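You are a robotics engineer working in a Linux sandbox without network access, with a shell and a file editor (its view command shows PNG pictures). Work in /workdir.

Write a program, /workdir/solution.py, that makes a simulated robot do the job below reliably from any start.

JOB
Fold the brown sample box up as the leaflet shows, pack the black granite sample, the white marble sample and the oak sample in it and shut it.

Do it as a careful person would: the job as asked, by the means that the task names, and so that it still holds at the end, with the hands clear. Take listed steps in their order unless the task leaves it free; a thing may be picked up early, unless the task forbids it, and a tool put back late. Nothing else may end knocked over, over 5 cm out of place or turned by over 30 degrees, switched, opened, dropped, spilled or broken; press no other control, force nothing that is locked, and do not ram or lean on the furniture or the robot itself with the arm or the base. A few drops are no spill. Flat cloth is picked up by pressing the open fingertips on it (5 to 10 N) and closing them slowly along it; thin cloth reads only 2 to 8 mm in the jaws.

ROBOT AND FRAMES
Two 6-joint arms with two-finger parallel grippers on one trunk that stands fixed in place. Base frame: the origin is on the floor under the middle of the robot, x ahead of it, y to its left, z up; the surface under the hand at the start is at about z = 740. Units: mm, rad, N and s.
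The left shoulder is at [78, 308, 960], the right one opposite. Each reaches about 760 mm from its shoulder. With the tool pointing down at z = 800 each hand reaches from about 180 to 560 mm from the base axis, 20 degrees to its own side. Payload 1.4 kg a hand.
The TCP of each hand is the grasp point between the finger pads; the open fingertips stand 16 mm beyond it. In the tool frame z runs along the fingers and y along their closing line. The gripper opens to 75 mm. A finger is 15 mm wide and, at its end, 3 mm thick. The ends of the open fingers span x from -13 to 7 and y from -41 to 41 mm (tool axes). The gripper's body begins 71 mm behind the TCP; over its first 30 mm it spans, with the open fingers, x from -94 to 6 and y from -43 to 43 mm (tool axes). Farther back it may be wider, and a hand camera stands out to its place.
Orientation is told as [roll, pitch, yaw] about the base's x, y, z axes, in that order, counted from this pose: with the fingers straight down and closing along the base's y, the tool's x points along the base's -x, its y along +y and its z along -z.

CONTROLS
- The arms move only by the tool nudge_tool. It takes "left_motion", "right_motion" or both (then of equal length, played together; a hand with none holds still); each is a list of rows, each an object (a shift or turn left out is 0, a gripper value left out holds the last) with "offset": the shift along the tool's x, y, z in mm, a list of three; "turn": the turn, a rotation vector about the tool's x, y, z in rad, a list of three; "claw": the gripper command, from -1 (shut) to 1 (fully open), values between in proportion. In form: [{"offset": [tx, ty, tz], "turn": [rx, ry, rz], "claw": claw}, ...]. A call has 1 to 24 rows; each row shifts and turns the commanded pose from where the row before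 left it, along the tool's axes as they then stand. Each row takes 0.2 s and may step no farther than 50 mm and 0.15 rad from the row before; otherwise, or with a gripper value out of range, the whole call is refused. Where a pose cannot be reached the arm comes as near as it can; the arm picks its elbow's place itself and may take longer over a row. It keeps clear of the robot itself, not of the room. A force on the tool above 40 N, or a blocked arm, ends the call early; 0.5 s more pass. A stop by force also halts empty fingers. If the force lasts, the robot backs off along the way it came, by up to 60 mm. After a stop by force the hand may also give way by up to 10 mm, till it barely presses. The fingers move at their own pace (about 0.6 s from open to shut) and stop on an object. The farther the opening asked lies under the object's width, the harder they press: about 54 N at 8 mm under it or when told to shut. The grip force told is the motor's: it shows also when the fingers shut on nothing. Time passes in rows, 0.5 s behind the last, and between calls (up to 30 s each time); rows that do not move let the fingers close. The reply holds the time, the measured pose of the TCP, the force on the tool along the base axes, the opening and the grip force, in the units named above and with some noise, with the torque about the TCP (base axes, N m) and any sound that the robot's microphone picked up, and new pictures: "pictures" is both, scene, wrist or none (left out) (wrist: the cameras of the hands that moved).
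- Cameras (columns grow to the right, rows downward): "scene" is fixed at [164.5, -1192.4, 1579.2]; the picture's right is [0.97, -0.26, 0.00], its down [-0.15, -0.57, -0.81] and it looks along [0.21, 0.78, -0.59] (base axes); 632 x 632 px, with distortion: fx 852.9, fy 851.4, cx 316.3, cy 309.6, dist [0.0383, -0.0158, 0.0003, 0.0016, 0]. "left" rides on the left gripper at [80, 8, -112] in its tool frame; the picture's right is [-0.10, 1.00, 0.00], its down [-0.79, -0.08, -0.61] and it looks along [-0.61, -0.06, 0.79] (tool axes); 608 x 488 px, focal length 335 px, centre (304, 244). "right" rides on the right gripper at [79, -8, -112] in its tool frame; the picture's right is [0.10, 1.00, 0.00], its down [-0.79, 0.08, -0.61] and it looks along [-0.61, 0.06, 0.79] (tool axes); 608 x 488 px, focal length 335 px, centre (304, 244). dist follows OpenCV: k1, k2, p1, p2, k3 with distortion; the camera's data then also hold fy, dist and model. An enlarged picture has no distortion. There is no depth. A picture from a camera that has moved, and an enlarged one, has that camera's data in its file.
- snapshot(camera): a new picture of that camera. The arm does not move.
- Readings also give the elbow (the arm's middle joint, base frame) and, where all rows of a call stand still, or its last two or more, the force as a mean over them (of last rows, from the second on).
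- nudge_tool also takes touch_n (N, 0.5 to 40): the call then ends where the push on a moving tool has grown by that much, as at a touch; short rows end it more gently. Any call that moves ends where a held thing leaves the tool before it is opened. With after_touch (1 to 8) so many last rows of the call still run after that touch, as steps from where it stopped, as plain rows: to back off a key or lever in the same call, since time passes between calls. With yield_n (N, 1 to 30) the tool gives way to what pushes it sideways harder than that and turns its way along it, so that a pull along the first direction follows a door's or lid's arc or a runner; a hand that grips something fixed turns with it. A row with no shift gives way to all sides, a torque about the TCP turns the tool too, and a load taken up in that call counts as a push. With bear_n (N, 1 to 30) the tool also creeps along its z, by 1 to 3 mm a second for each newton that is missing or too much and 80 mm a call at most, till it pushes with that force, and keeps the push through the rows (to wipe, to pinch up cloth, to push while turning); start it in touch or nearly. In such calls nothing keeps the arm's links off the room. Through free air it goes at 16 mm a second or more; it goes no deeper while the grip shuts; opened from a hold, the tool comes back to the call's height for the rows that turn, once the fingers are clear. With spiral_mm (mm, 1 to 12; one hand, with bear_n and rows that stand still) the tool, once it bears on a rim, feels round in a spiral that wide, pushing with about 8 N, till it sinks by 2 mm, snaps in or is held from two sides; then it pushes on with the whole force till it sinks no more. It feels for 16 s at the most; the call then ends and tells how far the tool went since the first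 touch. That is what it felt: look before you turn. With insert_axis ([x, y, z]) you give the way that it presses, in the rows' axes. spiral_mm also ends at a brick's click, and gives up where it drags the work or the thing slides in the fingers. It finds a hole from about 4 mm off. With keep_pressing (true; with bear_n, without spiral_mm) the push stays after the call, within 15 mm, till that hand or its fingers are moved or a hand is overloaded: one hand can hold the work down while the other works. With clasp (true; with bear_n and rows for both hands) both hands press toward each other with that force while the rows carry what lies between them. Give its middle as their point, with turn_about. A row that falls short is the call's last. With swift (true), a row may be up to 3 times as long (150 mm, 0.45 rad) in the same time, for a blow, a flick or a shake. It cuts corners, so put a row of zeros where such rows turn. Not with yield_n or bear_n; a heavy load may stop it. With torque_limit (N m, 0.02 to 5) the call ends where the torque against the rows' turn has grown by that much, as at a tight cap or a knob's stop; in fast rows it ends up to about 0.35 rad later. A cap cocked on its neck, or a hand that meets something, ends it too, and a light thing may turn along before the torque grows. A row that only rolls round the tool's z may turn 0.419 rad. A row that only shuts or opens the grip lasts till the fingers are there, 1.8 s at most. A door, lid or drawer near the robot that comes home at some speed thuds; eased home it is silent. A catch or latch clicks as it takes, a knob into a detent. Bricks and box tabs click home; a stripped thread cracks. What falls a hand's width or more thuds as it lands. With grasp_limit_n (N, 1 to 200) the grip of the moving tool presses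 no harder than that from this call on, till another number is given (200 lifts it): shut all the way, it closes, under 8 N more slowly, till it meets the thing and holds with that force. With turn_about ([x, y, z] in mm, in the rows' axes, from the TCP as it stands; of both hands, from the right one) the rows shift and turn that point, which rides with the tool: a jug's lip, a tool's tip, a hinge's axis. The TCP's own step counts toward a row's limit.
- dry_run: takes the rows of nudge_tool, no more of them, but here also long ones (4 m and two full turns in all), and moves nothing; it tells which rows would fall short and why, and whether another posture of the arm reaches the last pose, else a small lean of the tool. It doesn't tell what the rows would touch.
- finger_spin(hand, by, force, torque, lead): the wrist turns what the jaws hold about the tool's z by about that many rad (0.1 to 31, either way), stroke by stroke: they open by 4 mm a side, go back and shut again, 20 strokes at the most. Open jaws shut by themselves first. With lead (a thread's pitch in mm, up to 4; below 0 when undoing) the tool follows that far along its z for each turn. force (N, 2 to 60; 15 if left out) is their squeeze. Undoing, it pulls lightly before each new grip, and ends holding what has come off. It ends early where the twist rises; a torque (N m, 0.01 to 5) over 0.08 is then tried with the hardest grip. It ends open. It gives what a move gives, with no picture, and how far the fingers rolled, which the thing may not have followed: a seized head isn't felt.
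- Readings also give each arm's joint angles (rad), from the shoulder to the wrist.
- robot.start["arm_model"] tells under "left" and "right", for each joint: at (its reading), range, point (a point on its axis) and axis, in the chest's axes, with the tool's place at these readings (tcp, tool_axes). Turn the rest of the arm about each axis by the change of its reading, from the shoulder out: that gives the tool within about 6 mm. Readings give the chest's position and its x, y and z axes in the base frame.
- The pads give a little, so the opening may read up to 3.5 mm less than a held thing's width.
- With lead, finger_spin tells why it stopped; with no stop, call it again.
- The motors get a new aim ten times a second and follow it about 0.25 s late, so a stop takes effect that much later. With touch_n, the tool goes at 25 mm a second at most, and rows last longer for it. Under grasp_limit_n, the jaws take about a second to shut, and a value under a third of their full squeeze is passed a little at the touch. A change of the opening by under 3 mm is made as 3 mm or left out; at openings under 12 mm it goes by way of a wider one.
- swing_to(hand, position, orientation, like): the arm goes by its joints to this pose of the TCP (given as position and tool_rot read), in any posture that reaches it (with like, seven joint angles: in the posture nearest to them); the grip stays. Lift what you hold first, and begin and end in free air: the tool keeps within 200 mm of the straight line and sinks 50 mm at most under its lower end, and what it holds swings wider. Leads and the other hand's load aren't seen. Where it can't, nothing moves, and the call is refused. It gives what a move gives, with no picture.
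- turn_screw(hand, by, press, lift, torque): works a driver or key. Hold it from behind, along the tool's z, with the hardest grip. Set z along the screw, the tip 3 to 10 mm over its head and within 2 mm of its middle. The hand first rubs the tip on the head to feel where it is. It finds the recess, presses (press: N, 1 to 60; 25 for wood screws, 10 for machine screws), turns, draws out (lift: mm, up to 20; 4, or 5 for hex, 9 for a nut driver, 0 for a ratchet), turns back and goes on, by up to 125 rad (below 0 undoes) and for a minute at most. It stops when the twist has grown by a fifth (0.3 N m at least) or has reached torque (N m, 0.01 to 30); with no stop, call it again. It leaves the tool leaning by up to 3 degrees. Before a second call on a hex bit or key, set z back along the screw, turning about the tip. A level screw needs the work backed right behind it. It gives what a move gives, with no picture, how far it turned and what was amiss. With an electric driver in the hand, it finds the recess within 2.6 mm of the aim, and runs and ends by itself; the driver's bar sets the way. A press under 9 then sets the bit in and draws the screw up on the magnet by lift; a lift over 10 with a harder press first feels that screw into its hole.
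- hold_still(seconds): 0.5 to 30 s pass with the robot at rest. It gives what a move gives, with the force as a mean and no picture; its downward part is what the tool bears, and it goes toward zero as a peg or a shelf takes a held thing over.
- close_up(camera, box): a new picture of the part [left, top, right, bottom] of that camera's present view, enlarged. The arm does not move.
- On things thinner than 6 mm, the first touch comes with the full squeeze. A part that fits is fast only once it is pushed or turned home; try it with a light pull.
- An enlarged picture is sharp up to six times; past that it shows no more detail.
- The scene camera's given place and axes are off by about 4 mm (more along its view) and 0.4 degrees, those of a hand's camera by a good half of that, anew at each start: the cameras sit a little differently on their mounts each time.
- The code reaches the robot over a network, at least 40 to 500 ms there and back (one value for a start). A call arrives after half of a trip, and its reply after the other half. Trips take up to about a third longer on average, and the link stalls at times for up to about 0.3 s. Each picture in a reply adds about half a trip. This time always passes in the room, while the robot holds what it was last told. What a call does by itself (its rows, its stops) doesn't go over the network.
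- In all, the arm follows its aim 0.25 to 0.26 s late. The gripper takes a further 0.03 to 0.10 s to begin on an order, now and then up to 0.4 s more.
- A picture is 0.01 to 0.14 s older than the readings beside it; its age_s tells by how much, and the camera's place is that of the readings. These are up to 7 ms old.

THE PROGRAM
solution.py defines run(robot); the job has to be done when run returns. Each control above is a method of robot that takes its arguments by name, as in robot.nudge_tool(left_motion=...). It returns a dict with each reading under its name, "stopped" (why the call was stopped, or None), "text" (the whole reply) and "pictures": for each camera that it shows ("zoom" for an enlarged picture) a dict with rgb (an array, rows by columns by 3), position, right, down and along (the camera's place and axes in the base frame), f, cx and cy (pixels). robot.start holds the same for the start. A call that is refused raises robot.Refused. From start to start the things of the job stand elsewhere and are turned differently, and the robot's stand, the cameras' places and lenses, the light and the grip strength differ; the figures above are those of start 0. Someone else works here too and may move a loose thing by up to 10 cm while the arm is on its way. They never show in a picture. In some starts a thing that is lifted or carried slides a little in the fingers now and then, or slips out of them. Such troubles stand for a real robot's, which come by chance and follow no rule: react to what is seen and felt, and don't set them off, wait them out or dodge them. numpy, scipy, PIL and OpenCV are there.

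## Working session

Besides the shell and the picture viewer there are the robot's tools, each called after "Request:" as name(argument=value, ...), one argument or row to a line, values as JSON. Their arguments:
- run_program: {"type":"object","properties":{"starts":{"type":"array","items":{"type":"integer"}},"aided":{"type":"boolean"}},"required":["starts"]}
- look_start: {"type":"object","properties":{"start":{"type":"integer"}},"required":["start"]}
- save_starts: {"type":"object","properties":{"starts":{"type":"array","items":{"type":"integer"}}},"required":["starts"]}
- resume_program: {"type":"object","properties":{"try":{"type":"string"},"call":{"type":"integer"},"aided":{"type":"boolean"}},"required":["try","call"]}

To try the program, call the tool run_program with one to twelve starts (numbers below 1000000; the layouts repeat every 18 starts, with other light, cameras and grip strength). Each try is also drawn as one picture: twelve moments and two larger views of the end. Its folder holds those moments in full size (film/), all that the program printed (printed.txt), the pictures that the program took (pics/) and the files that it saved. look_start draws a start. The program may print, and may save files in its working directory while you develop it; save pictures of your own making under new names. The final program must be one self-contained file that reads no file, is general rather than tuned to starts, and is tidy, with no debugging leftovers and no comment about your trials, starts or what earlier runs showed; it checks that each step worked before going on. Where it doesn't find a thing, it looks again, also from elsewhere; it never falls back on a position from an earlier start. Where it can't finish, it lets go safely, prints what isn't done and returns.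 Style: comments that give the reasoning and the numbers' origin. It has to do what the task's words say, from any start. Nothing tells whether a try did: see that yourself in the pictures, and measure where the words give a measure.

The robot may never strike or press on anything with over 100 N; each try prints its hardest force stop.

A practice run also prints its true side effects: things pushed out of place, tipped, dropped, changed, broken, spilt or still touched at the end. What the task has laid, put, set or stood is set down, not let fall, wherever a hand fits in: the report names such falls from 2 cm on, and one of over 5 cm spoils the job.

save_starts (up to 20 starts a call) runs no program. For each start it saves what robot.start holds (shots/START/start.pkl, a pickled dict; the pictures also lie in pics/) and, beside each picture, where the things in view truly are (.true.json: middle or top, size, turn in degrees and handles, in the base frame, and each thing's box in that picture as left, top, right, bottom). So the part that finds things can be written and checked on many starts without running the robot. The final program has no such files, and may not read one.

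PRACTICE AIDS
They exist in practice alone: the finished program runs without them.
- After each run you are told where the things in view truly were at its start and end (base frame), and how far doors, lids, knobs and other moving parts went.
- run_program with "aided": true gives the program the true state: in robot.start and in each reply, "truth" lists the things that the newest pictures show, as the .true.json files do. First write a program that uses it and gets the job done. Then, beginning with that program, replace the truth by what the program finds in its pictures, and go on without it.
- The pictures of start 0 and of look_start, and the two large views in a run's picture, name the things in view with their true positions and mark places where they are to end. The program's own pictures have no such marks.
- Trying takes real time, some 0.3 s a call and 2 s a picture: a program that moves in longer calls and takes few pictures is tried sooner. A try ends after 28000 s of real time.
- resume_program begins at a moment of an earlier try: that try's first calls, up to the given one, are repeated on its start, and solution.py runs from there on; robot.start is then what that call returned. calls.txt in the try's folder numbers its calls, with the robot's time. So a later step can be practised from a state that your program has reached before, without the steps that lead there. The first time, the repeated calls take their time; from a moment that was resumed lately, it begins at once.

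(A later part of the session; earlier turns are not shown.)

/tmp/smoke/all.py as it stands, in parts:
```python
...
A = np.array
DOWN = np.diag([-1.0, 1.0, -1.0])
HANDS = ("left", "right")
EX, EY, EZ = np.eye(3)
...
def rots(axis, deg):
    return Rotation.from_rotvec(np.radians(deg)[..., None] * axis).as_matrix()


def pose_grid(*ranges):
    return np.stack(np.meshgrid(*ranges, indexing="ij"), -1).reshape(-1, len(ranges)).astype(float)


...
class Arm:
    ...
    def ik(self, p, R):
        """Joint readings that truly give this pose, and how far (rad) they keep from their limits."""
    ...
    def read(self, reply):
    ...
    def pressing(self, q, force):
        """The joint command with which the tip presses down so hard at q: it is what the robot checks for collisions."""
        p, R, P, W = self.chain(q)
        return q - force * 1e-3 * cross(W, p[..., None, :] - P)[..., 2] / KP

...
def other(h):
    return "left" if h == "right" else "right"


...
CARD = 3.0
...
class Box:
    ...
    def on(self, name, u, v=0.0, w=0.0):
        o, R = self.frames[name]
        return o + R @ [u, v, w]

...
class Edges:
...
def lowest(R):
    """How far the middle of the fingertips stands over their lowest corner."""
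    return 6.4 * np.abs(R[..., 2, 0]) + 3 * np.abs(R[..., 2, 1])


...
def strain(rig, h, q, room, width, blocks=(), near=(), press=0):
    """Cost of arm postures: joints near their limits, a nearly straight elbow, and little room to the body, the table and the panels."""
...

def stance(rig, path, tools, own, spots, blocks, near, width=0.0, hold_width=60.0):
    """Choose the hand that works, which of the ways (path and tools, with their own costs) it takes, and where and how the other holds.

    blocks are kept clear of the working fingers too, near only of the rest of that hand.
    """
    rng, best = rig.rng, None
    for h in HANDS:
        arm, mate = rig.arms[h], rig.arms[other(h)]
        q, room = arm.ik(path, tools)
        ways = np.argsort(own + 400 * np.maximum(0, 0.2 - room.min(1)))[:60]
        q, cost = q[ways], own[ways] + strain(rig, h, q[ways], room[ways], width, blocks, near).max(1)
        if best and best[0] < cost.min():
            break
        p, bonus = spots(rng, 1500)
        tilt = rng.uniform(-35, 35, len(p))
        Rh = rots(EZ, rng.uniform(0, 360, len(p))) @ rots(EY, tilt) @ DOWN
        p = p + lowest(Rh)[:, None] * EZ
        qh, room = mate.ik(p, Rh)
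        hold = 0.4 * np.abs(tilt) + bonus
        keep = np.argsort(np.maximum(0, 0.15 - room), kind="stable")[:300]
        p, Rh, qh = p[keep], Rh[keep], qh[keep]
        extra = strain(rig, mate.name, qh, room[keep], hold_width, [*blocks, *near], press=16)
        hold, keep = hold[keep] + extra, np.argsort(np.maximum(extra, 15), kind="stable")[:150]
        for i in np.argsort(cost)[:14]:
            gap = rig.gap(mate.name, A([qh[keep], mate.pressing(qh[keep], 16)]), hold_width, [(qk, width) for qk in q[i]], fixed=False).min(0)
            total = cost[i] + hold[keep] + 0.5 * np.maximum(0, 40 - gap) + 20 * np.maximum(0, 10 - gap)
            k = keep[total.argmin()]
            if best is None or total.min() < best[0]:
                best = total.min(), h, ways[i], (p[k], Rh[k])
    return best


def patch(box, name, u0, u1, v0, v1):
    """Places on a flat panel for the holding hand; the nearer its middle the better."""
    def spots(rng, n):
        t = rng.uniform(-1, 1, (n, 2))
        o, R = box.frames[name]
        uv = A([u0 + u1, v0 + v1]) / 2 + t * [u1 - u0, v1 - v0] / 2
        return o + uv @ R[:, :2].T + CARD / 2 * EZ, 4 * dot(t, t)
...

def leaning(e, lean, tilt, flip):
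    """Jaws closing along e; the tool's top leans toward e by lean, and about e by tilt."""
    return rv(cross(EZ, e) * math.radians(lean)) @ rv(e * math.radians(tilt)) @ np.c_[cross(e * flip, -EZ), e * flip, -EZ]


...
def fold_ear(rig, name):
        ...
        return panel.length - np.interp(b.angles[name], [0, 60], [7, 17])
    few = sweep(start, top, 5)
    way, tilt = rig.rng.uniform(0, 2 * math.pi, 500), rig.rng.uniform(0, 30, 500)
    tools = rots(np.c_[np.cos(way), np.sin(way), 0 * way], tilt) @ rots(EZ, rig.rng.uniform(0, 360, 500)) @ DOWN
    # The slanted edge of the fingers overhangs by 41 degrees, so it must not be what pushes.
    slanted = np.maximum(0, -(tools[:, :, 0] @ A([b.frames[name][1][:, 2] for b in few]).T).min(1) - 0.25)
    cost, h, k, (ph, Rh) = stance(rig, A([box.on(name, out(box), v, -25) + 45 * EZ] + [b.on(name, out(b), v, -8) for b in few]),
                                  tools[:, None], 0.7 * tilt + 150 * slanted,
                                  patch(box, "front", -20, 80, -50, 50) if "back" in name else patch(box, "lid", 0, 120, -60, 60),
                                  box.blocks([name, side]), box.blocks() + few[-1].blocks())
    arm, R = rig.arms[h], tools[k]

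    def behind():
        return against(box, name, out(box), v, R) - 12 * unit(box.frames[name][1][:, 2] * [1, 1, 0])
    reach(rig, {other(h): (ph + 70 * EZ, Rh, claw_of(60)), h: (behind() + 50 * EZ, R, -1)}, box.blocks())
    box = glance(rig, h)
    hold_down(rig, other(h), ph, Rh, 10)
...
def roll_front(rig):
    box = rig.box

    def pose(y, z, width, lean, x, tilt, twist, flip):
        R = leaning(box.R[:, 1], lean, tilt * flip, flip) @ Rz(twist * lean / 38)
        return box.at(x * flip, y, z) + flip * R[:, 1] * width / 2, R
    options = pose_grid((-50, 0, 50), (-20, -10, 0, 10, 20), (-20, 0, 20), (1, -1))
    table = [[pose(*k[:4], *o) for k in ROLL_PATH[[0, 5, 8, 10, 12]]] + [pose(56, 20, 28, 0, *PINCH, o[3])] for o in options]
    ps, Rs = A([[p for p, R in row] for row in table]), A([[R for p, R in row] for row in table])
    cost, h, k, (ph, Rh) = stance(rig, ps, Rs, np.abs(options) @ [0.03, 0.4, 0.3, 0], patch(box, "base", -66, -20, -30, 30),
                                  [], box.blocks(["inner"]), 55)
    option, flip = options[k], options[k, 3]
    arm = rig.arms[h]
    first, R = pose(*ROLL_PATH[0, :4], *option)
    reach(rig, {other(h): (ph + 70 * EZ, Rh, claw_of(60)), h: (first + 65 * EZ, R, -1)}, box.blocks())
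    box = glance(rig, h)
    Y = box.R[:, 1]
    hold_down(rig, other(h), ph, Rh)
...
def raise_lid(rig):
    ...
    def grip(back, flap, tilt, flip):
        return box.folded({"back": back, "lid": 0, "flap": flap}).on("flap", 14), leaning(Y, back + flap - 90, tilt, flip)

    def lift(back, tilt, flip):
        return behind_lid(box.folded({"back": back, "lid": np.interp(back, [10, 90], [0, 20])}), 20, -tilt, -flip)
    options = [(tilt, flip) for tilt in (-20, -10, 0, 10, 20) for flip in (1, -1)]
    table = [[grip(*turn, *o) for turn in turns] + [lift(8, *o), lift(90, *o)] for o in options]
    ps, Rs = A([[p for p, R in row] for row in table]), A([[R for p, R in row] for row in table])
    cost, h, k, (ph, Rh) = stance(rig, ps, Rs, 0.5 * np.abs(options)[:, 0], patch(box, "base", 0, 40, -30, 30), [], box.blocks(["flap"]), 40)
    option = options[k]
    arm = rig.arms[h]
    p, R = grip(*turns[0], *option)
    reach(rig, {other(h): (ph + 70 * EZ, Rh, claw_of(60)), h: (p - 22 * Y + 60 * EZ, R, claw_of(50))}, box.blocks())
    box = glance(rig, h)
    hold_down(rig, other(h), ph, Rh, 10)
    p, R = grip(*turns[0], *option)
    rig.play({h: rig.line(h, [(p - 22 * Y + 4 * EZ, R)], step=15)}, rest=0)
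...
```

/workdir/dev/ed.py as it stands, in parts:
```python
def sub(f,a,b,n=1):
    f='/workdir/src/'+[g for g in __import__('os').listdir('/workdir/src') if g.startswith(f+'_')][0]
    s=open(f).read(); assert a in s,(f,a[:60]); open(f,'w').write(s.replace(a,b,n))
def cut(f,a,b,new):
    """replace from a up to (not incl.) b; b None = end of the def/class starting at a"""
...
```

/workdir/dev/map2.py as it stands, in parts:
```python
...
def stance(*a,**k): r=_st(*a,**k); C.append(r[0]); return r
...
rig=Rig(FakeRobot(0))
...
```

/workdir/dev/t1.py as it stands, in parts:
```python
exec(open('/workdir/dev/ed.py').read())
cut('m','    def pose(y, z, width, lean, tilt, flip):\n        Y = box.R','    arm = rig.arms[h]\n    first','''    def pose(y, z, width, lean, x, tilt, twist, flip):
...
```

```bash
cd /workdir && sed -n 48,125p src/m_moves.py
```

```text
def drag(rig, goal):
    """Slide the flat blank along with the fingertips on it."""
    box, way = rig.box, np.r_[goal[:2] - rig.box.pose[:2], 0]

    def pose(t, x, turn, tilt):
        R = Rz(turn) @ Ry(tilt) @ DOWN
        return box.at(x, -40, CARD + lowest(R)) + t * way, R
    options = pose_grid((-30, 0, 30), range(0, 360, 30), (-20, 0, 20))
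    cost, h, option, q = choose(rig, options, lambda *o: [pose(0, *o), pose(1, *o)], lambda x, turn, tilt: 0.2 * abs(x) + 0.5 * abs(tilt), 60)
    arm = rig.arms[h]
    p, R = pose(0, *option)
    clear_of(rig, h, q, box.blocks())
    reach(rig, {h: (p + 70 * EZ, R, claw_of(60))}, box.blocks())
    glance(rig, h)
    hold_down(rig, h, p, R, 7)
    p, R = arm.true(arm.aim)
    rig.play({h: rig.line(h, [(p + way - 2 * EZ, R)], step=10, push=7 * (0.3 * unit(way) - EZ))})
    rig.play({h: [(arm.ik(*arm.true())[0], arm.claw, -7 * EZ)]})
    withdraw(rig, h)
    look(rig, Box(goal, box.angles), {}, [h], 48)


def carry(rig, goal, walls=(*SIDES, "front")):
    """Take the box by a wall that stands and slide it to the goal. A side wall is set upright on the way."""
    box = rig.box
    walls = [name for name in walls if box.angles[name] > (45 if name in rig.done else 65)]
    if not walls:
        return drag(rig, goal)

    def pose(t, angle, wall, v, tilt, flip):
        b = Box(box.pose + t * (goal - box.pose), box.angles | {wall: angle or box.angles[wall]})
        return b.on(wall, 20, v, 3.5 * (wall == "front")), leaning(unit(b.frames[wall][1][:, 2] * [1, 1, 0]), b.angles[wall] - 90, tilt, flip)
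    options = [(wall, v, tilt * flip, flip) for wall in walls for v in (-30, 30) for tilt in (-20, 0) for flip in (1, -1)]
    cost, h, option, q = choose(rig, options, lambda *o: [pose(0, None, *o), pose(0.5, 90, *o), pose(1, 90, *o)],
                                lambda wall, v, tilt, flip: 0.3 * abs(tilt) + 8 * ("upright " + wall in rig.done), 45, near=box.blocks())
    arm, wall = rig.arms[h], option[0]
    p, R = pose(0, None, *option)
    clear_of(rig, h, q, box.blocks())
    reach(rig, {h: (p - 55 * R[:, 2], R, claw_of(40))}, box.blocks())
    box = glance(rig, h)
    rig.play({h: rig.line(h, [pose(0, None, *option)], step=15)}, rest=0)
    rig.play({h: [(arm.aim, -1, None)]}, rest=8, grasp_limit_n=10)
    upright = 90 if rig.clicked else 93
    n = math.ceil(np.linalg.norm((goal - box.pose) * [1, 1, 4]) / 16)
    rig.play({h: rig.line(h, [pose(0, upright, *option)], step=15)
              + [(arm.ik(*pose(t, upright, *option))[0], -1, None) for t in np.linspace(0, 1, n + 1)[1:]]}, rest=max(1, 12 - n))
    rig.play({h: [(arm.aim, claw_of(40), None)]}, grasp_limit_n=200)
    withdraw(rig, h)
    if rig.clicked:
        look(rig, Box(goal, box.angles), {}, [h])
    elif look(rig, Box(goal, box.angles | {wall: 81}), {wall: (60, 90)}, [h]).angles[wall] > 75:
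        rig.done.add("upright " + wall)


# ---------------------------------------------------------------- folding
def stroke(rig, name, top, dwell, enough):
    box, panel = rig.box, PANELS[name]
    L = panel.length + (name == "top") * PANELS["inner"].length
    rest = max(0, box.angles[name] + (name == "top") * box.angles["inner"])
    flat = rest < 9
    edge = L * cosd(rest) + 1.5 * sind(rest)
    inside = min(68 - edge, 16 if flat else 35)
    wide = min(inside + edge + (7 if flat else 14), 75)
    lean0 = 2.7 if flat else 2

    def crease():
        o, Rp = box.folded(dict.fromkeys(lineage(name), 0)).frames[name]
        return o, Rp[:, 0], Rp[:, 1]

    def pose(v, lean, tilt, flip):
        R = leaning(e, lean, tilt, flip)
        return o + v * along - inside * e + flip * R[:, 1] * wide / 2 + (1.5 + 6.4 * abs(R[2, 0])) * EZ, R
    o, e, along = crease()
    cost, h, (v, tilt, flip, end), q = choose(
        rig, pose_grid((-15, 0, 15), range(-25, 26, 5), (1, -1), (-44, -39, -34)),
        lambda v, tilt, flip, end: [pose(v, lean, tilt, flip) for lean in (lean0, end)],
        lambda v, tilt, flip, end: 0.1 * abs(v) + 0.9 * abs(tilt) + 2 * (44 + end), wide, box.blocks([name, *lineage(name)]), press=20)
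```

```bash
cd /workdir && cat src/g_room.py; sed -n 1,153p src/f_survey.py
```

```text
# ---------------------------------------------------------------- the table and what stands on it
CELL, CORNER, CELLS = 10.0, A([-200.0, -900.0]), (110, 160)
GRID = np.stack([*np.meshgrid(*(CORNER[i] + CELL * np.arange(CELLS[i]) for i in (0, 1)), indexing="ij"), np.full(CELLS, TABLE)], -1)


def depth_map(inside):
    """How far each cell of the table's plane lies inside a region (below 0: outside)."""
    a, b = (cv2.distanceTransform(m.astype(np.uint8), cv2.DIST_L2, 5) for m in (inside, ~inside))
    return CELL * (a - b - 0.5 * np.sign(a - b))


def look_up(field, P):
    return map_coordinates(field, np.moveaxis((P[..., :2] - CORNER) / CELL, -1, 0), order=1, mode="nearest")


def rectangle(half_x, half_y, step):
    """Points round a rectangle about the origin, and their outward normals."""
    P, N = [], []
    for axis, (along, across) in enumerate(((half_x, half_y), (half_y, half_x))):
        for side in (1, -1):
            normal = side * np.eye(3)[1 - axis]
            for t in np.linspace(-0.8, 0.8, round(2 * along / step)):
                P.append(t * along * np.eye(3)[axis] + across * normal)
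                N.append(normal)
    return A(P), A(N)


def colour_field(view, kind):
    """+1 where a picture has the colour of a kind of thing, -1 where it hasn't, 0 where it can't tell."""
    if kind == "oak":
        return np.clip((view.warmth - 0.73) / 0.08, -1, 1) * view.open
    grey = (np.abs(view.warmth) < 0.25) & ~view.table
    dark = view.light < 0.6 * np.percentile(view.light[view.open > 0], 70)
    return np.where(grey, 2.0 * dark - 1 if kind == "black" else ~dark, -1) * view.open


def find_leaflet(views):
    """Blocks for the leaflet: a white board, 420 mm wide, that leans back from its foot to a height of 265 mm."""
    P, N = rectangle(80, 210, 10)
    lean = Ry(-64)
    P, N = (P[N[:, 0] < 1] + 80 * EX) @ lean.T + TABLE * EZ, N[N[:, 0] < 1] @ lean.T
    pose, score = search([(view, colour_field(view, "white"), P, N) for view in views],
                         pose_grid(range(300, 900, 30), range(-600, 601, 30), range(-60, 61, 10)), 28, 200)
    foot, R = A([*pose[:2], TABLE]), Rz(pose[2])
    return [block(foot + R @ lean @ [150, 0, -50], [150, 210, 50], R @ lean)] if score > len(P) else []


SAMPLES = ("black", "white", "oak")
SAMPLE_HALF, SAMPLE_THICK, BOARD = (30, 25), 20, 12


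def find_sample(views, kind, places, foot=TABLE + BOARD):
    """Pose of a sample near one of the places (x, y; 14 mm apart), or None."""
    P, N = rectangle(*SAMPLE_HALF, 6)
    low, top = P + foot * EZ, P + (foot + SAMPLE_THICK) * EZ
    fields = [(view, colour_field(view, kind)) for view in views]
    pose = search([(*pair, np.vstack([low, top]), np.vstack([N, N])) for pair in fields],
                  np.vstack([np.c_[places, np.full(len(places), turn)] for turn in range(0, 180, 30)]), 11, 45)[0]
    rings = placed(pose[None], A([top - 6 * N, (low + top) / 2 + 16 * N]))[0]
    in_sight = sum(view.at(view.open, rings).mean(1) for view in views)
    inside, outside = sum(view.at(field, rings).mean(1) for view, field in fields) / (in_sight + 1e-6)
    return pose if in_sight[0] > 0.6 and inside > 0.4 and outside < -0.3 else None


def around(centre, radius):
    places = pose_grid(*[np.arange(-radius, radius + 1, 14)] * 2)
    return centre[:2] + places[np.linalg.norm(places, axis=1) <= radius]


def map_table(rig, views, box):
    """Where the table is firm (within its edges) and where it is clear of other things."""
    seen, bare = (sum(view.at(field(view), GRID).astype(int) for view in views) for field in (lambda v: v.open, lambda v: v.table))
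    bare = (bare > 0.3 * seen).astype(np.uint8)
    blank = np.zeros_like(bare)
    for name, panel in PANELS.items():
        corners = A([box.on(name, *corner)[1::-1] for corner in panel.outline])
        cv2.fillPoly(blank, [np.round((corners - CORNER[::-1]) / CELL).astype(np.int32)], 1)
    cell = np.ones((3, 3), np.uint8)
    labels = cv2.connectedComponents(cv2.morphologyEx(cv2.morphologyEx(cv2.morphologyEx(bare, cv2.MORPH_OPEN, cell[1:, 1:]) * bare | blank, cv2.MORPH_CLOSE, cell), cv2.MORPH_OPEN, cell))[1]
    bare = labels == np.bincount(labels[blank > 0]).argmax()
    firm = np.zeros_like(blank)
    cv2.fillConvexPoly(firm, cv2.convexHull(np.argwhere(bare & (cv2.dilate(blank, cell) == 0))[:, ::-1].astype(np.int32)), 1)
    rig.firm = depth_map(firm > 0)
    rig.clear = depth_map(cv2.morphologyEx(firm * ~bare * (GRID[..., 0] > 180), cv2.MORPH_OPEN, np.ones((5, 5), np.uint8)) == 0)


# ---------------------------------------------------------------- the first look round
def rest_pose(rig, h):
    arm = rig.arms[h]
    return arm.ik(A([270, 380 * arm.side, 900.0]), Rz(20 * arm.side) @ DOWN)[0]


def park(rig, h, blocks):
    withdraw(rig, h)
    rig.travel(h, rest_pose(rig, h), blocks=blocks, rest=0)


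def move_to(rig, h, q, claw, blocks, rest=1, stay=False):
    """Take an arm to a posture; the other arm makes room first if it is in the way, unless it is to stay."""
    withdraw(rig, h)
    if not stay and rig.gap(h, np.linspace(rig.arms[h].aim, q, 9)[2:], 75, fixed=False).min() < 15:
        if np.abs(rig.arms[other(h)].aim - rest_pose(rig, other(h))).max() > 0.1:
            park(rig, other(h), blocks)
    rig.travel(h, q, claw, blocks, rest)


def look_from(rig, h, postures, blocks=()):
    """A picture (in a list) from the first of these postures to which there is a way."""
    for q in postures:
        try:
            move_to(rig, h, q, 1.0, blocks, rest=2)
        except Failed:
            continue
        return [View(rig, h)]
    return []


def high_views(rig, h, blocks=()):
    arm, views = rig.arms[h], []
    for inward, pitch in ((0, 0), (45, 0), (40, 28), (0, 28)):
        turn = Rz(-arm.side * inward - 8 * (h == "right"))
        q, room = arm.ik(arm.base + turn @ [255 + pitch, 0, 0] + np.arange(30, -60, -5)[:, None] * EZ, turn @ Ry(-pitch) @ DOWN)
        views += look_from(rig, h, [q[np.argmax(room > 0.05)]], blocks)
    return views


def close_views(rig, h, box, taken):
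    """Pictures of the blank from postures that differ as much as they can from one another."""
    views = []
    beyond = [block([footprint(box)[:, 0].max() + 510, 0, TABLE], [500, 2000, 270])]
    for y in (60, -40, -200, 60, -120, 0):
        q = viewpoints(rig, h, box.at(0, y), (230, 340), beyond)
        if len(q):
            apart = np.linalg.norm((q[:, None] - A([view.q for view in taken + views])) * [1, 1, 1, 1, 1.5, 0.6], axis=2).min(1)
            views += look_from(rig, h, q[np.argsort(-apart)[len(q) // 10:][:3]], beyond)
    return views


def colour_cast(views):
    """The table's warmth and green in one camera: it makes the lower of two peaks as far apart as table and card."""
    warmth, green = np.hstack([A([v.warmth, v.green])[:, (v.open > 0) & (v.light > 90)] for v in views])
    count = cv2.GaussianBlur(np.histogram(warmth, 200, (-0.5, 1.5))[0].astype(float), (1, 0), 0, sigmaY=3)[:, 0]
    apart = round(100 * CARD_OVER_TABLE)
    table = (count[:-apart] * count[apart:]).argmax() / 100 - 0.495
    return A([table, np.percentile(green[np.abs(warmth - table) < 0.15], 70)])


def fingertips(views):
    """Where the open fingers' tips are (tool axes) and where they show: the fingers are what never looks brown."""
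    brown, view, found = np.max([v.brown for v in views], axis=0), views[0], []
    R = view.arm.true(view.q)[1]
    for side in (1, -1):
        tip = A([4.8, side * (view.width / 2 + 2), 0])
        u, v = view.project(view.tip + R @ tip).astype(int)
        window = brown[v - 25:v + 30, u - 40:u + 40]
        if np.median(window) > 40:
            finger = window < 0.55 * np.median(window)
            labels = cv2.connectedComponents(finger.astype(np.uint8))[1]
            rows, columns = np.nonzero(labels == np.bincount(labels[finger], minlength=1).argmax())
            if rows.min() > 0:
                found.append((tip, A([u - 39.5 + columns[rows < rows.min() + 3].mean(), v - 25 + rows.min()])))
    return found


FLAT = np.r_[np.full(3, 1e-3), np.full(len(NAMES), 1e-3)]


def outline_parts(views, box, panels=ALL):
    """The box's outline against the table, in its own frame, for search()."""
    parts = []
    for view in views:
        e = Edges(view, box, panels)
        parts.append((view, view.card, (e.P[~e.backed] - box.o) @ box.R + TABLE * EZ, e.N[~e.backed] @ box.R))
    return parts


def locate_camera(view, box, rough):
    """Move a view's camera to where the flat blank puts it. Gives how many edge points fit (0 if too few) and the information matrix."""
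    if rough:
        poses = box.pose + pose_grid(range(-48, 49, 12), range(-48, 49, 12), range(-9, 10, 3))
        seen = Box(search(outline_parts([view], box), poses, 12, 200)[0])
        turn = math.radians(box.pose[2] - seen.pose[2]) * EZ
        view.move(box.o + rv(turn) @ (view.tip - seen.o) - view.tip, turn)
        refine([view], box, FLAT, [np.r_[15, 15, 15, 0.05, 0.05, 0.05]], (20, 14, 10))
    H = refine([view], box, FLAT, [np.r_[8, 8, 8, 0.03, 0.03, 0.03]], (7, 5, 3, 2.5, 2.5))[1]
    e = Edges(view, box)
    hits = e.support(1.5)[e.seen & ~e.backed] > 0
    return hits.sum() * (hits.sum() > (70 if rough else 40) and hits.mean() > 0.8), H[-6:, -6:]


def find_blank(views):
    """The blank's pose. From afar it looks much the same end for end, so both ways round are fitted closely."""
    parts = outline_parts(views, Box([400, 0, 0]))
    first = search(parts, pose_grid(range(150, 701, 30), range(-500, 501, 30), range(-180, 180, 10)), 28, 200)[0]
    reverse = np.r_[Box(first).at(0, -135)[:2], first[2] - 180 * np.sign(first[2] + 1e-3)]
    second = search(parts, reverse + pose_grid(range(-60, 61, 15), range(-60, 61, 15), range(-10, 11, 5)), 14, 200)[0]
    fits = []
    for pose in (first, second):
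        fits.append(sum(locate_camera(view, Box(pose), True)[0] for view in views))
        for view in views:
            view.place()
    return Box((first, second)[np.argmax(fits)]) if max(fits) else None


CAL_SIGMA = np.r_[np.radians([0.7, 1, 1, 2.2, 2, 2]), 2.3, 2.3, 2.3, np.radians([0.25] * 3), 0.5, 0.7, 0.7, 2.7, 2.7, 2.7, np.radians([0.45] * 3)]


def calibrate(rig, views, box, rough):
    """Fit both arms' joint offsets, sag and camera mounts, and the blank's pose, to where the blank puts the cameras."""
    tips = {h: fingertips([v for v in views if v.arm.name == h]) for h in HANDS}
    shots = []
    for view in views:
        fitting, H = locate_camera(view, box, rough)
        if fitting:
            scatter = np.linalg.inv(H + 1e-6 * np.eye(6)) + np.diag([0.6] * 3 + [0.002] * 3) ** 2
            shots.append((view, np.linalg.cholesky(np.linalg.inv(scatter)).T))

    def misfit(x):
        cal, turn = dict(zip(HANDS, x[:-3].reshape(2, -1))), Rz(x[-1])
        out = []
        for view, weight in shots:
            arm = view.arm
            p, R = arm.camera(*arm.true(view.q, cal[arm.name]), cal[arm.name])
            p, R = (p - box.o - [*x[-3:-1], 0]) @ turn + box.o, turn.T @ R @ view.R.T
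            out.append(weight @ np.r_[p + R @ (view.tip - view.p) - view.tip, logr(R)])
        for h in HANDS:
            p, R = rig.arms[h].camera(np.zeros(3), np.eye(3), cal[h])
            for tip, pixel in tips[h]:
                d = (tip - p) @ R
                out.append((views[0].centre + views[0].f * d[:2] / d[2] - pixel) / 1.2)
        return np.concatenate(out + [x[:-3] / np.tile(CAL_SIGMA, 2), x[-3:] / 50])
    fit = least_squares(misfit, np.r_[rig.arms["left"].cal, rig.arms["right"].cal, 0, 0, 0], loss="soft_l1", f_scale=2.0, x_scale=np.r_[CAL_SIGMA, CAL_SIGMA, 1, 1, 1], ftol=1e-4)
    rig.arms["left"].cal, rig.arms["right"].cal = fit.x[:-3].reshape(2, -1)
    for view in views:
        view.place()
    fitting = [view for (view, weight), misses in zip(shots, fit.fun[:6 * len(shots)].reshape(-1, 6)) if np.abs(misses).max() < 5]
    return Box(box.pose + fit.x[-3:]), fitting
```

```bash
cd /workdir && cat dev/t2.py; echo ------; cat dev/map2.py; echo -----; cat dev/smoke.py; echo -----; cat dev/ed.py; cat dev/e.py
```

```text
exec(open('/workdir/dev/lib.py').read())
rig=Rig(FakeRobot(0)); L,Rr=rig.arms['left'],rig.arms['right']
names=['up']*6+['fore']*7+['w0','w1','w2']+['g']*3+['rail']*9+['cam']*4+['fin']*14
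for bp in ([350,0,0],[340,-75,10],[350,-180,0],[350,-180,15],[350,-180,30],[300,-200,10],[300,-200,25],[400,-180,20],[400,-180,35]):
  box=Box(bp,dict.fromkeys(SIDES,82)|dict.fromkeys(EARS,85)); near=box.blocks(['inner'])
  def pose(y, z, width, lean, x, tilt, twist, flip):
        R = leaning(box.R[:, 1], lean, tilt * flip, flip) @ Rz(twist * lean / 38)
        return box.at(x * flip, y, z) + flip * R[:, 1] * width / 2, R
  options = pose_grid((-50, 0, 50), (-20, -10, 0, 10, 20), (-20, 0, 20), (1, -1))
  table = [[pose(*k[:4], *o) for k in ROLL_PATH[[0, 5, 8, 10, 12]]] + [pose(56, 20, 28, 0, *PINCH, o[3])] for o in options]
  q,room=L.ik(A([[p for p, R in row] for row in table]), A([[R for p, R in row] for row in table]))
  own=np.abs(options) @ [0.03, 0.4, 0.3, 0]; st=strain(rig,'left',q,room,55,[],near)
  H=pose_grid((-30,0,30),(-66,-50),range(0,360,15),(-40,-30,-20,0,20,30,40))
  Rh=rots(EZ,H[:,2]+bp[2])@rots(EY,H[:,3])@DOWN; p=box.o+np.c_[H[:,:2],3+lowest(Rh)]@box.R.T
  qh,rm=Rr.ik(p,Rh); sh=strain(rig,'right',qh,rm,60,near,press=16); k=sh<25; H,qh,sh=H[k],qh[k],sh[k]
  for flip in (1,-1):
    best=None
    for i in [i for i in np.argsort(own+st.max(1)) if options[i,3]==flip][:12]:
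        g=rig.gap('right',A([qh,Rr.pressing(qh,16)]),60,[(x,55) for x in q[i]],fixed=False).min(0)
        t=own[i]+st[i].max()+sh+.2*abs(H[:,3])+0.5 * np.maximum(0, 40 - g) + 20 * np.maximum(0, 10 - g); j=t.argmin()
        if best is None or t[j]<best[0]: best=t[j],i,j,g[j]
    t,i,j,g=best
    C,r=L.balls(q[i],55); Co,ro=Rr.balls(qh[j],60); d=np.linalg.norm(C[:,:,None]-Co,axis=3)-r[:,None]-ro; a,b,c=np.unravel_index(d.argmin(),d.shape)
    if t<400: print(bp,options[i].astype(int),'tot %.0f own %.0f'%(t,own[i]),st[i].astype(int),'hold',H[j].astype(int),int(sh[j]),'gap %.0f'%g,a,names[b],names[c])
------
exec(open('/workdir/dev/lib.py').read())
class Got(Exception): pass
C=[]
_st,_ch=stance,choose
def stance(*a,**k): r=_st(*a,**k); C.append(r[0]); return r
def choose(*a,**k): r=_ch(*a,**k); C.append(r[0]); return r
def reach(*a,**k): raise Got
def clear_of(*a): pass
rig=Rig(FakeRobot(0))
def cost(pose,ang,f,*a):
    rig.box=Box(pose,ang); C.clear()
    try: f(rig,*a)
    except Got: return min(99,sum(C))
sides=dict.fromkeys(SIDES,78); ears=sides|dict.fromkeys(EARS,85); lat=ears|LATCHED|dict.fromkeys(WINGS,88)
ops={'ears':lambda p:max(cost(p,sides,fold_ear,e) for e in EARS),'roll':lambda p:cost(p,ears|{'top':14},roll_front),'raise':lambda p:cost(p,lat|{'flap':35},raise_lid),'shut':lambda p:cost(p,lat|{'flap':45,'back':36,'lid':10},shut_lid)}
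for e in EARS: ops[ABBR[e]]=lambda p,e=e:cost(p,sides,fold_ear,e)
xs,ys,ts=[eval(a) for a in sys.argv[2:5]]
for name in sys.argv[1].split(','):
    print(name,'groups y',ys,'theta',ts)
    for x in xs: print(x,' | '.join(' '.join('%2d'%ops[name]([x,y,t]) for t in ts) for y in ys))
-----
# kinematic smoke test: perfect tracking, drawn pictures, every move does what is expected
UPTO='x'
exec(open('/workdir/dev/lib.py').read())
os.system('rm -f /tmp/smoke/log.txt /tmp/smoke/*.pkl')
n=int(sys.argv[1]); T=start_truth(n); b=T['brown sample box']
W=dict(box=Box([*b['centre'][:2],b['yaw']%360-180]))
S={k:A([*t['centre'],t['yaw']]) for k in SAMPLES for m,t in T.items() if m.startswith(k)}
S0=S['white'][:3].copy()
def render(rig,h):
    c=Camera(rig,h,rig.arms[h].q+rig.arms[h].lag); im=np.full((*c.open.shape,3),(120,128,120),np.uint8); box=W['box']
    def poly(P,col,edge=False):
        uv=cv2.convexHull(((c.project(P)-.5)*8).astype(np.int32)); cv2.fillConvexPoly(im,uv,col,cv2.LINE_AA,3)
        if edge: cv2.polylines(im,[uv],True,(120,90,60),1,cv2.LINE_AA,3)
    t=T.get('sample board',dict(yaw=S['white'][3],centre=S0-16*EZ)); poly(pose_grid((-50,50),(-130,130),(-6,6))@Rz(t['yaw']).T+t['centre'],(200,165,120))
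    for name in sorted(PANELS,key=lambda m:box.on(m,PANELS[m].length/2)[2]): poly(A([box.on(name,*p) for p in PANELS[name].outline]),(200,158,110),abs(box.angles[name])>5)
    for k,col in zip(SAMPLES,((30,30,30),(220,215,220),(200,135,75))):
        if box.angles['lid']<60: poly(pose_grid((-30,30),(-25,25),(-10,10))@Rz(S[k][3]).T+S[k][:3],col)
    return im
def _call(self,name,**kw):
    for a in self.arms.values(): a.q=a.aim.copy(); a.width=max((a.claw+1)*37.5,W.get('held',0))
    if any(a.push is not None and a.push[2]<-24 for a in self.arms.values()): self.clicked=True
    return dict(stopped=None,text='t:',pictures={kw['camera']:dict(rgb=render(self,kw['camera']))} if name=='snapshot' else {},t=Dev.t+.8+.2*max([len(v) for k,v in kw.items() if 'motion' in k and name!='dry_run']+[0]))
@wrap('look')
def _(old,rig,expected,*a,**k):
    W['box']=expected; return old(rig,expected,*a,**k)
@wrap('pack')
def _(old,rig,kind):
    W['held']=49.5
    try: return old(rig,kind)
    finally: W['held']=0
@wrap('withdraw')
def _(old,rig,h,*a):
    p=rig.arms[h].tip()
    if W.get('held') and np.linalg.norm(p-W['box'].o)<70 and p[2]<760:
        k=[k for k in SAMPLES if S[k][2]>760][0]; S[k]=A([*p[:2],753,W['box'].pose[2]])
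    return old(rig,h,*a)
dev_run(FakeRobot(n))
-----
def sub(f,a,b,n=1):
    f='/workdir/src/'+[g for g in __import__('os').listdir('/workdir/src') if g.startswith(f+'_')][0]
    s=open(f).read(); assert a in s,(f,a[:60]); open(f,'w').write(s.replace(a,b,n))
def cut(f,a,b,new):
    """replace from a up to (not incl.) b; b None = end of the def/class starting at a"""
    import re
    f='/workdir/src/'+[g for g in __import__('os').listdir('/workdir/src') if g.startswith(f+'_')][0]
    s=open(f).read(); i=s.index(a)
    if b is None:
        m=re.search(r'\n\n\n',s[i:]); j=i+m.start()+1 if m else len(s)
    else: j=s.index(b,i)
    open(f,'w').write(s[:i]+new+s[j:])
def run(robot):
    Dev.assist = True
    dev_run(robot)
```

```bash
cd /workdir && cat > /tmp/e1.py <<'EOF'
exec(open('/workdir/dev/ed.py').read())
cut('k','def stance(','def leaning','''def stance(rig, path, tools, own, spots, blocks, near, width=0.0, hold_width=60.0):
    """Choose the hand that works, which of the ways (path and tools, with their own costs) it takes, and where and how the other holds.

    blocks are kept clear of the working fingers too, near only of the rest of that hand.
    """
    spot, turn, tilt = pose_grid(range(len(spots)), range(0, 360, 15), (-30, -15, 0, 15, 30)).T
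    Rh = rots(EZ, turn) @ rots(EY, tilt) @ DOWN
    ph = spots[spot.astype(int)] + lowest(Rh)[:, None] * EZ
    best = (math.inf,)
    for h in HANDS:
        arm, mate = rig.arms[h], rig.arms[other(h)]
        q, room = arm.ik(path, tools)
        ways = np.argsort(own + 400 * np.maximum(0, 0.2 - room.min(1)))[:80]
        q, cost = q[ways], own[ways] + strain(rig, h, q[ways], room[ways], width, blocks, near).max(1)
        qh, room = mate.ik(ph, Rh)
        holds = np.flatnonzero(room >= min(0.1, room.max()))
        hold = 0.3 * np.abs(tilt[holds]) + strain(rig, mate.name, qh[holds], room[holds], hold_width, [*blocks, *near], press=16)
        qh = A([qh[holds], mate.pressing(qh[holds], 16)])
        for i in np.argsort(cost)[:40]:
            fair, crowded = np.flatnonzero(cost[i] + hold < best[0]), np.zeros(len(holds))
            for posture in q[i]:
                if len(fair):
                    gap = rig.gap(mate.name, qh[:, fair], hold_width, [(posture, width)], fixed=False).min(0)
                    crowded[fair] = np.maximum(crowded[fair], 0.5 * np.maximum(0, 40 - gap) + 20 * np.maximum(0, 10 - gap))
                    fair = fair[cost[i] + hold[fair] + crowded[fair] < best[0]]
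            if len(fair):
                k = fair[np.argmin((hold + crowded)[fair])]
                best = cost[i] + hold[k] + crowded[k], h, ways[i], (ph[holds[k]], Rh[holds[k]])
    return best


def patch(box, name, us, vs):
    """Places on a flat panel for the holding hand."""
    return A([box.on(name, u, v, CARD / 2) for u in us for v in vs])


''')
sub('m','patch(box, "front", -20, 80, -50, 50) if "back" in name else patch(box, "lid", 0, 120, -60, 60)','patch(box, "front", (-10, 30, 70), (-40, 0, 40)) if "back" in name else patch(box, "lid", (10, 60, 110), (-45, 0, 45))')
sub('m','patch(box, "base", -66, -20, -30, 30)','patch(box, "base", (-66, -50), (-30, 0, 30))')
sub('m','patch(box, "base", 0, 40, -30, 30)','patch(box, "base", (0, 20, 40), (-30, 0, 30))')
EOF
python3 /tmp/e1.py; cat dev/lib.py | head -40; export OMP_NUM_THREADS=1; time python3 dev/map2.py roll '(300,350,400)' '(-200,-150,-75,0)' '(-10,0,10,20,30)'
```

```text
import glob,os,sys
os.makedirs('/tmp/smoke',exist_ok=True); os.chdir('/tmp/smoke')
_src=''.join(open(f).read() for f in sorted(glob.glob('/workdir/src/[a-%s]_*.py'%globals().get('UPTO','w'))))
open('/tmp/smoke/all.py','w').write(_src)
exec(compile(_src,'/tmp/smoke/all.py','exec'))
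import json,time,pickle
np.set_printoptions(precision=1, suppress=True, linewidth=200)
ABBR = {n: "".join(w[0] for w in n.split()) if " " in n else n for n in PANELS}
def brief(d, lim=1.5): return " ".join("%s%.0f" % (ABBR[k], v) for k, v in d.items() if abs(v) > lim)
class FakeRobot:
    class Refused(Exception): pass
    def __init__(s,n): s.start=pickle.load(open(f'/workdir/shots/{n%36}/start.pkl','rb'))
def make_views(rig,raw):
    out=[]
    for d in raw:
        v=View.__new__(View); v.__dict__.update(d); v.rgb=cv2.imdecode(d['png'],1); v.arm,v.mate=rig.arms[d['h']],rig.arms[other(d['h'])]; v.place(); out.append(v)
    return out
def start_truth(n): return {t['name']:t for m in (n%18,n%18+18) for f in glob.glob(f'/workdir/shots/{m}/pics/*.true.json') for t in json.load(open(f))['things']}
def overlay(v,box):
    im=v.rgb.copy(); im[v.open==0]=im[v.open==0]//2+A([0,0,60],np.uint8)
    e=Edges(v,box); s=e.support()
    for uv,k,ok,b in zip(e.uv,s,e.seen,e.backed):
        if (ok or k<0) and np.abs(uv).max()<2000: cv2.circle(im,((uv-.5)*8).astype(int),12,((0,0,255) if b else (0,255,0)) if k>0 else (255,0,0),-1,cv2.LINE_AA,3)
    return im
def sheet(ims,cols=4,w=400,name='/workdir/dev/a.png'):
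    ims=[cv2.resize(i,(w,w*ims[0].shape[0]//ims[0].shape[1]),interpolation=cv2.INTER_AREA) for i in ims]
    while len(ims)%cols: ims.append(ims[0]*0)
    cv2.imwrite(name,np.vstack([np.hstack(ims[i:i+cols]) for i in range(0,len(ims),cols)])[...,::-1])
def surveys():
    for f in sorted(glob.glob('/workdir/runs/06[57]*/views.pkl')):
        n=int(f.split('start')[1].split('/')[0]); raw,pose=pickle.load(open(f,'rb')); cal,p=pickle.load(open(f.replace('views','cal'),'rb'))
        rig=Rig(FakeRobot(n))
        for h in HANDS: rig.arms[h].cal,rig.arms[h].cast=cal[h]
        yield n,rig,make_views(rig,raw),Box(p)
def ckpt(path):
    d, box, arms, dev = pickle.load(open(path, "rb"))
    rig = Rig.__new__(Rig); rig.__dict__.update(d); rig.arms = {}
    for h, a in arms.items():
        rig.arms[h] = Arm.__new__(Arm); rig.arms[h].__dict__.update(a)
    rig.box = Box(*box); rig.robot=FakeRobot(0)
roll groups y (-200, -150, -75, 0) theta (-10, 0, 10, 20, 30)
300 99 84 48 35 99 | 99 33 28 33 99 | 32 32 34 44 99 | 32 32 37 45 99
350 99 99 35 49 52 | 99 99 48 20 41 | 56 25 23 28 42 | 28 25 25 30 39
400 99 99 75 32 99 | 99 99 99 23 33 | 99 99 33 16 21 | 66 18 17 19 23
real	0m19.406s
user	0m17.184s
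sys	0m1.474s
```

```bash
cd /workdir && export OMP_NUM_THREADS=1; (time python3 dev/map2.py roll '(270,300,330,360,390,420)' '(-210,-180)' '(0,5,10,15,20,25)' > /tmp/m1.txt 2>&1 &) ; time python3 dev/map2.py fbe,nbe,ffe,nfe '(300,350,400)' '(-200,-100,0)' '(-30,-15,0,15)'; cat /tmp/m1.txt
```

```text
fbe groups y (-200, -100, 0) theta (-30, -15, 0, 15)
300  0  0  0  0 |  0  0  0  1 | 24  0  0  0
350  0  0  0  0 |  0  1  0  0 |  9  0  0  0
400  5  0  0  2 |  1  0  0  1 |  4  0  2  8
nbe groups y (-200, -100, 0) theta (-30, -15, 0, 15)
300 99 99 97  1 | 99 99 96  1 | 99 99 97  2
350 99 13  0  0 | 99 15  2  0 | 99 37 17  3
400 21  5  0  0 | 39 16  1  0 | 67 45  9  0
ffe groups y (-200, -100, 0) theta (-30, -15, 0, 15)
300 24 13 20 45 | 11  0  0 19 |  4  0  0  2
350 99 45 16 50 | 16  7  2  3 |  5  1  1  1
400 99 39 36 42 | 36 16  7 17 | 12  8  0  2
nfe groups y (-200, -100, 0) theta (-30, -15, 0, 15)
300  9 19 99 99 |  6 16 99 99 |  0  4 99 99
350  2 27 57 90 |  1  5 45 64 |  0  1 19 57
400  5 12 73 86 |  0  2 35 70 |  0  0 10 45
roll groups y (-210, -180) theta (0, 5, 10, 15, 20, 25)
270 76 55 47 56 54 99 | 41 29 33 46 53 99
300 80 48 61 44 35 48 | 93 37 33 35 33 46
330 99 64 30 34 47 39 | 99 75 30 34 28 37
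360 99 83 39 34 42 60 | 99 99 53 36 37 37
390 99 99 63 40 37 99 | 99 99 74 33 18 34
420 99 99 99 78 99 99 | 99 99 99 50 26 39
real	0m19.242s
user	0m15.512s
sys	0m1.922s

real	1m2.986s
user	0m51.228s
sys	0m9.392s
```

```bash
cd /workdir && export OMP_NUM_THREADS=1; (python3 dev/map2.py ears '(320,340,360,380,400)' '(-210,-180,-140)' '(-25,-20,-15,-10,-5)' > /tmp/m1.txt 2>&1 &) ; python3 dev/map2.py ears '(330,360,390,420)' '(-100,-40,30)' '(-20,-15,-10,-5,0)'; python3 dev/map2.py raise '(300,340,380,420)' '(-150,-75,0,60)' '(-10,0,10,20)';  cat /tmp/m1.txt
```

```text
ears groups y (-100, -40, 30) theta (-20, -15, -10, -5, 0)
330 99 99 25 30 45 | 99 73 43 33 35 | 99 99 63 30 26
360 26 21 14 29 21 | 36 18 17 13 15 | 51 56 39 45 18
390 19 17 20 16 25 | 55 24 17 19 15 | 63 52 31 29 18
420 30 20 15 19 40 | 56 31 13 15 16 | 66 41 30 18 18
raise groups y (-150, -75, 0, 60) theta (-10, 0, 10, 20)
300 31 26 26 29 | 99 25 28 31 | 99 24 28 29 | 99 24 26 29
340 23 24 25 30 | 50 23 26 28 | 70 23 25 28 | 99 22 29 29
380 22 23 28 39 | 20 24 22 31 | 24 24 27 26 | 23 22 26 27
420 21 20 32 99 | 20 21 27 39 | 24 24 25 31 | 23 23 24 31
ears groups y (-210, -180, -140) theta (-25, -20, -15, -10, -5)
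320 99 99 99 98 56 | 99 99 99 90 51 | 99 99 99 99 28
340 99 62 22 29 33 | 99 40 25 37 30 | 99 55 28 20 39
360 99 99 24 26 52 | 42 42 20 35 36 | 37 30 15 16 28
380 99 99 38 42 52 | 85 22 18 25 27 | 35 30 25 18 31
400 99 99 36 32 62 | 99 99 45 28 40 | 76 28 18 16 19
```

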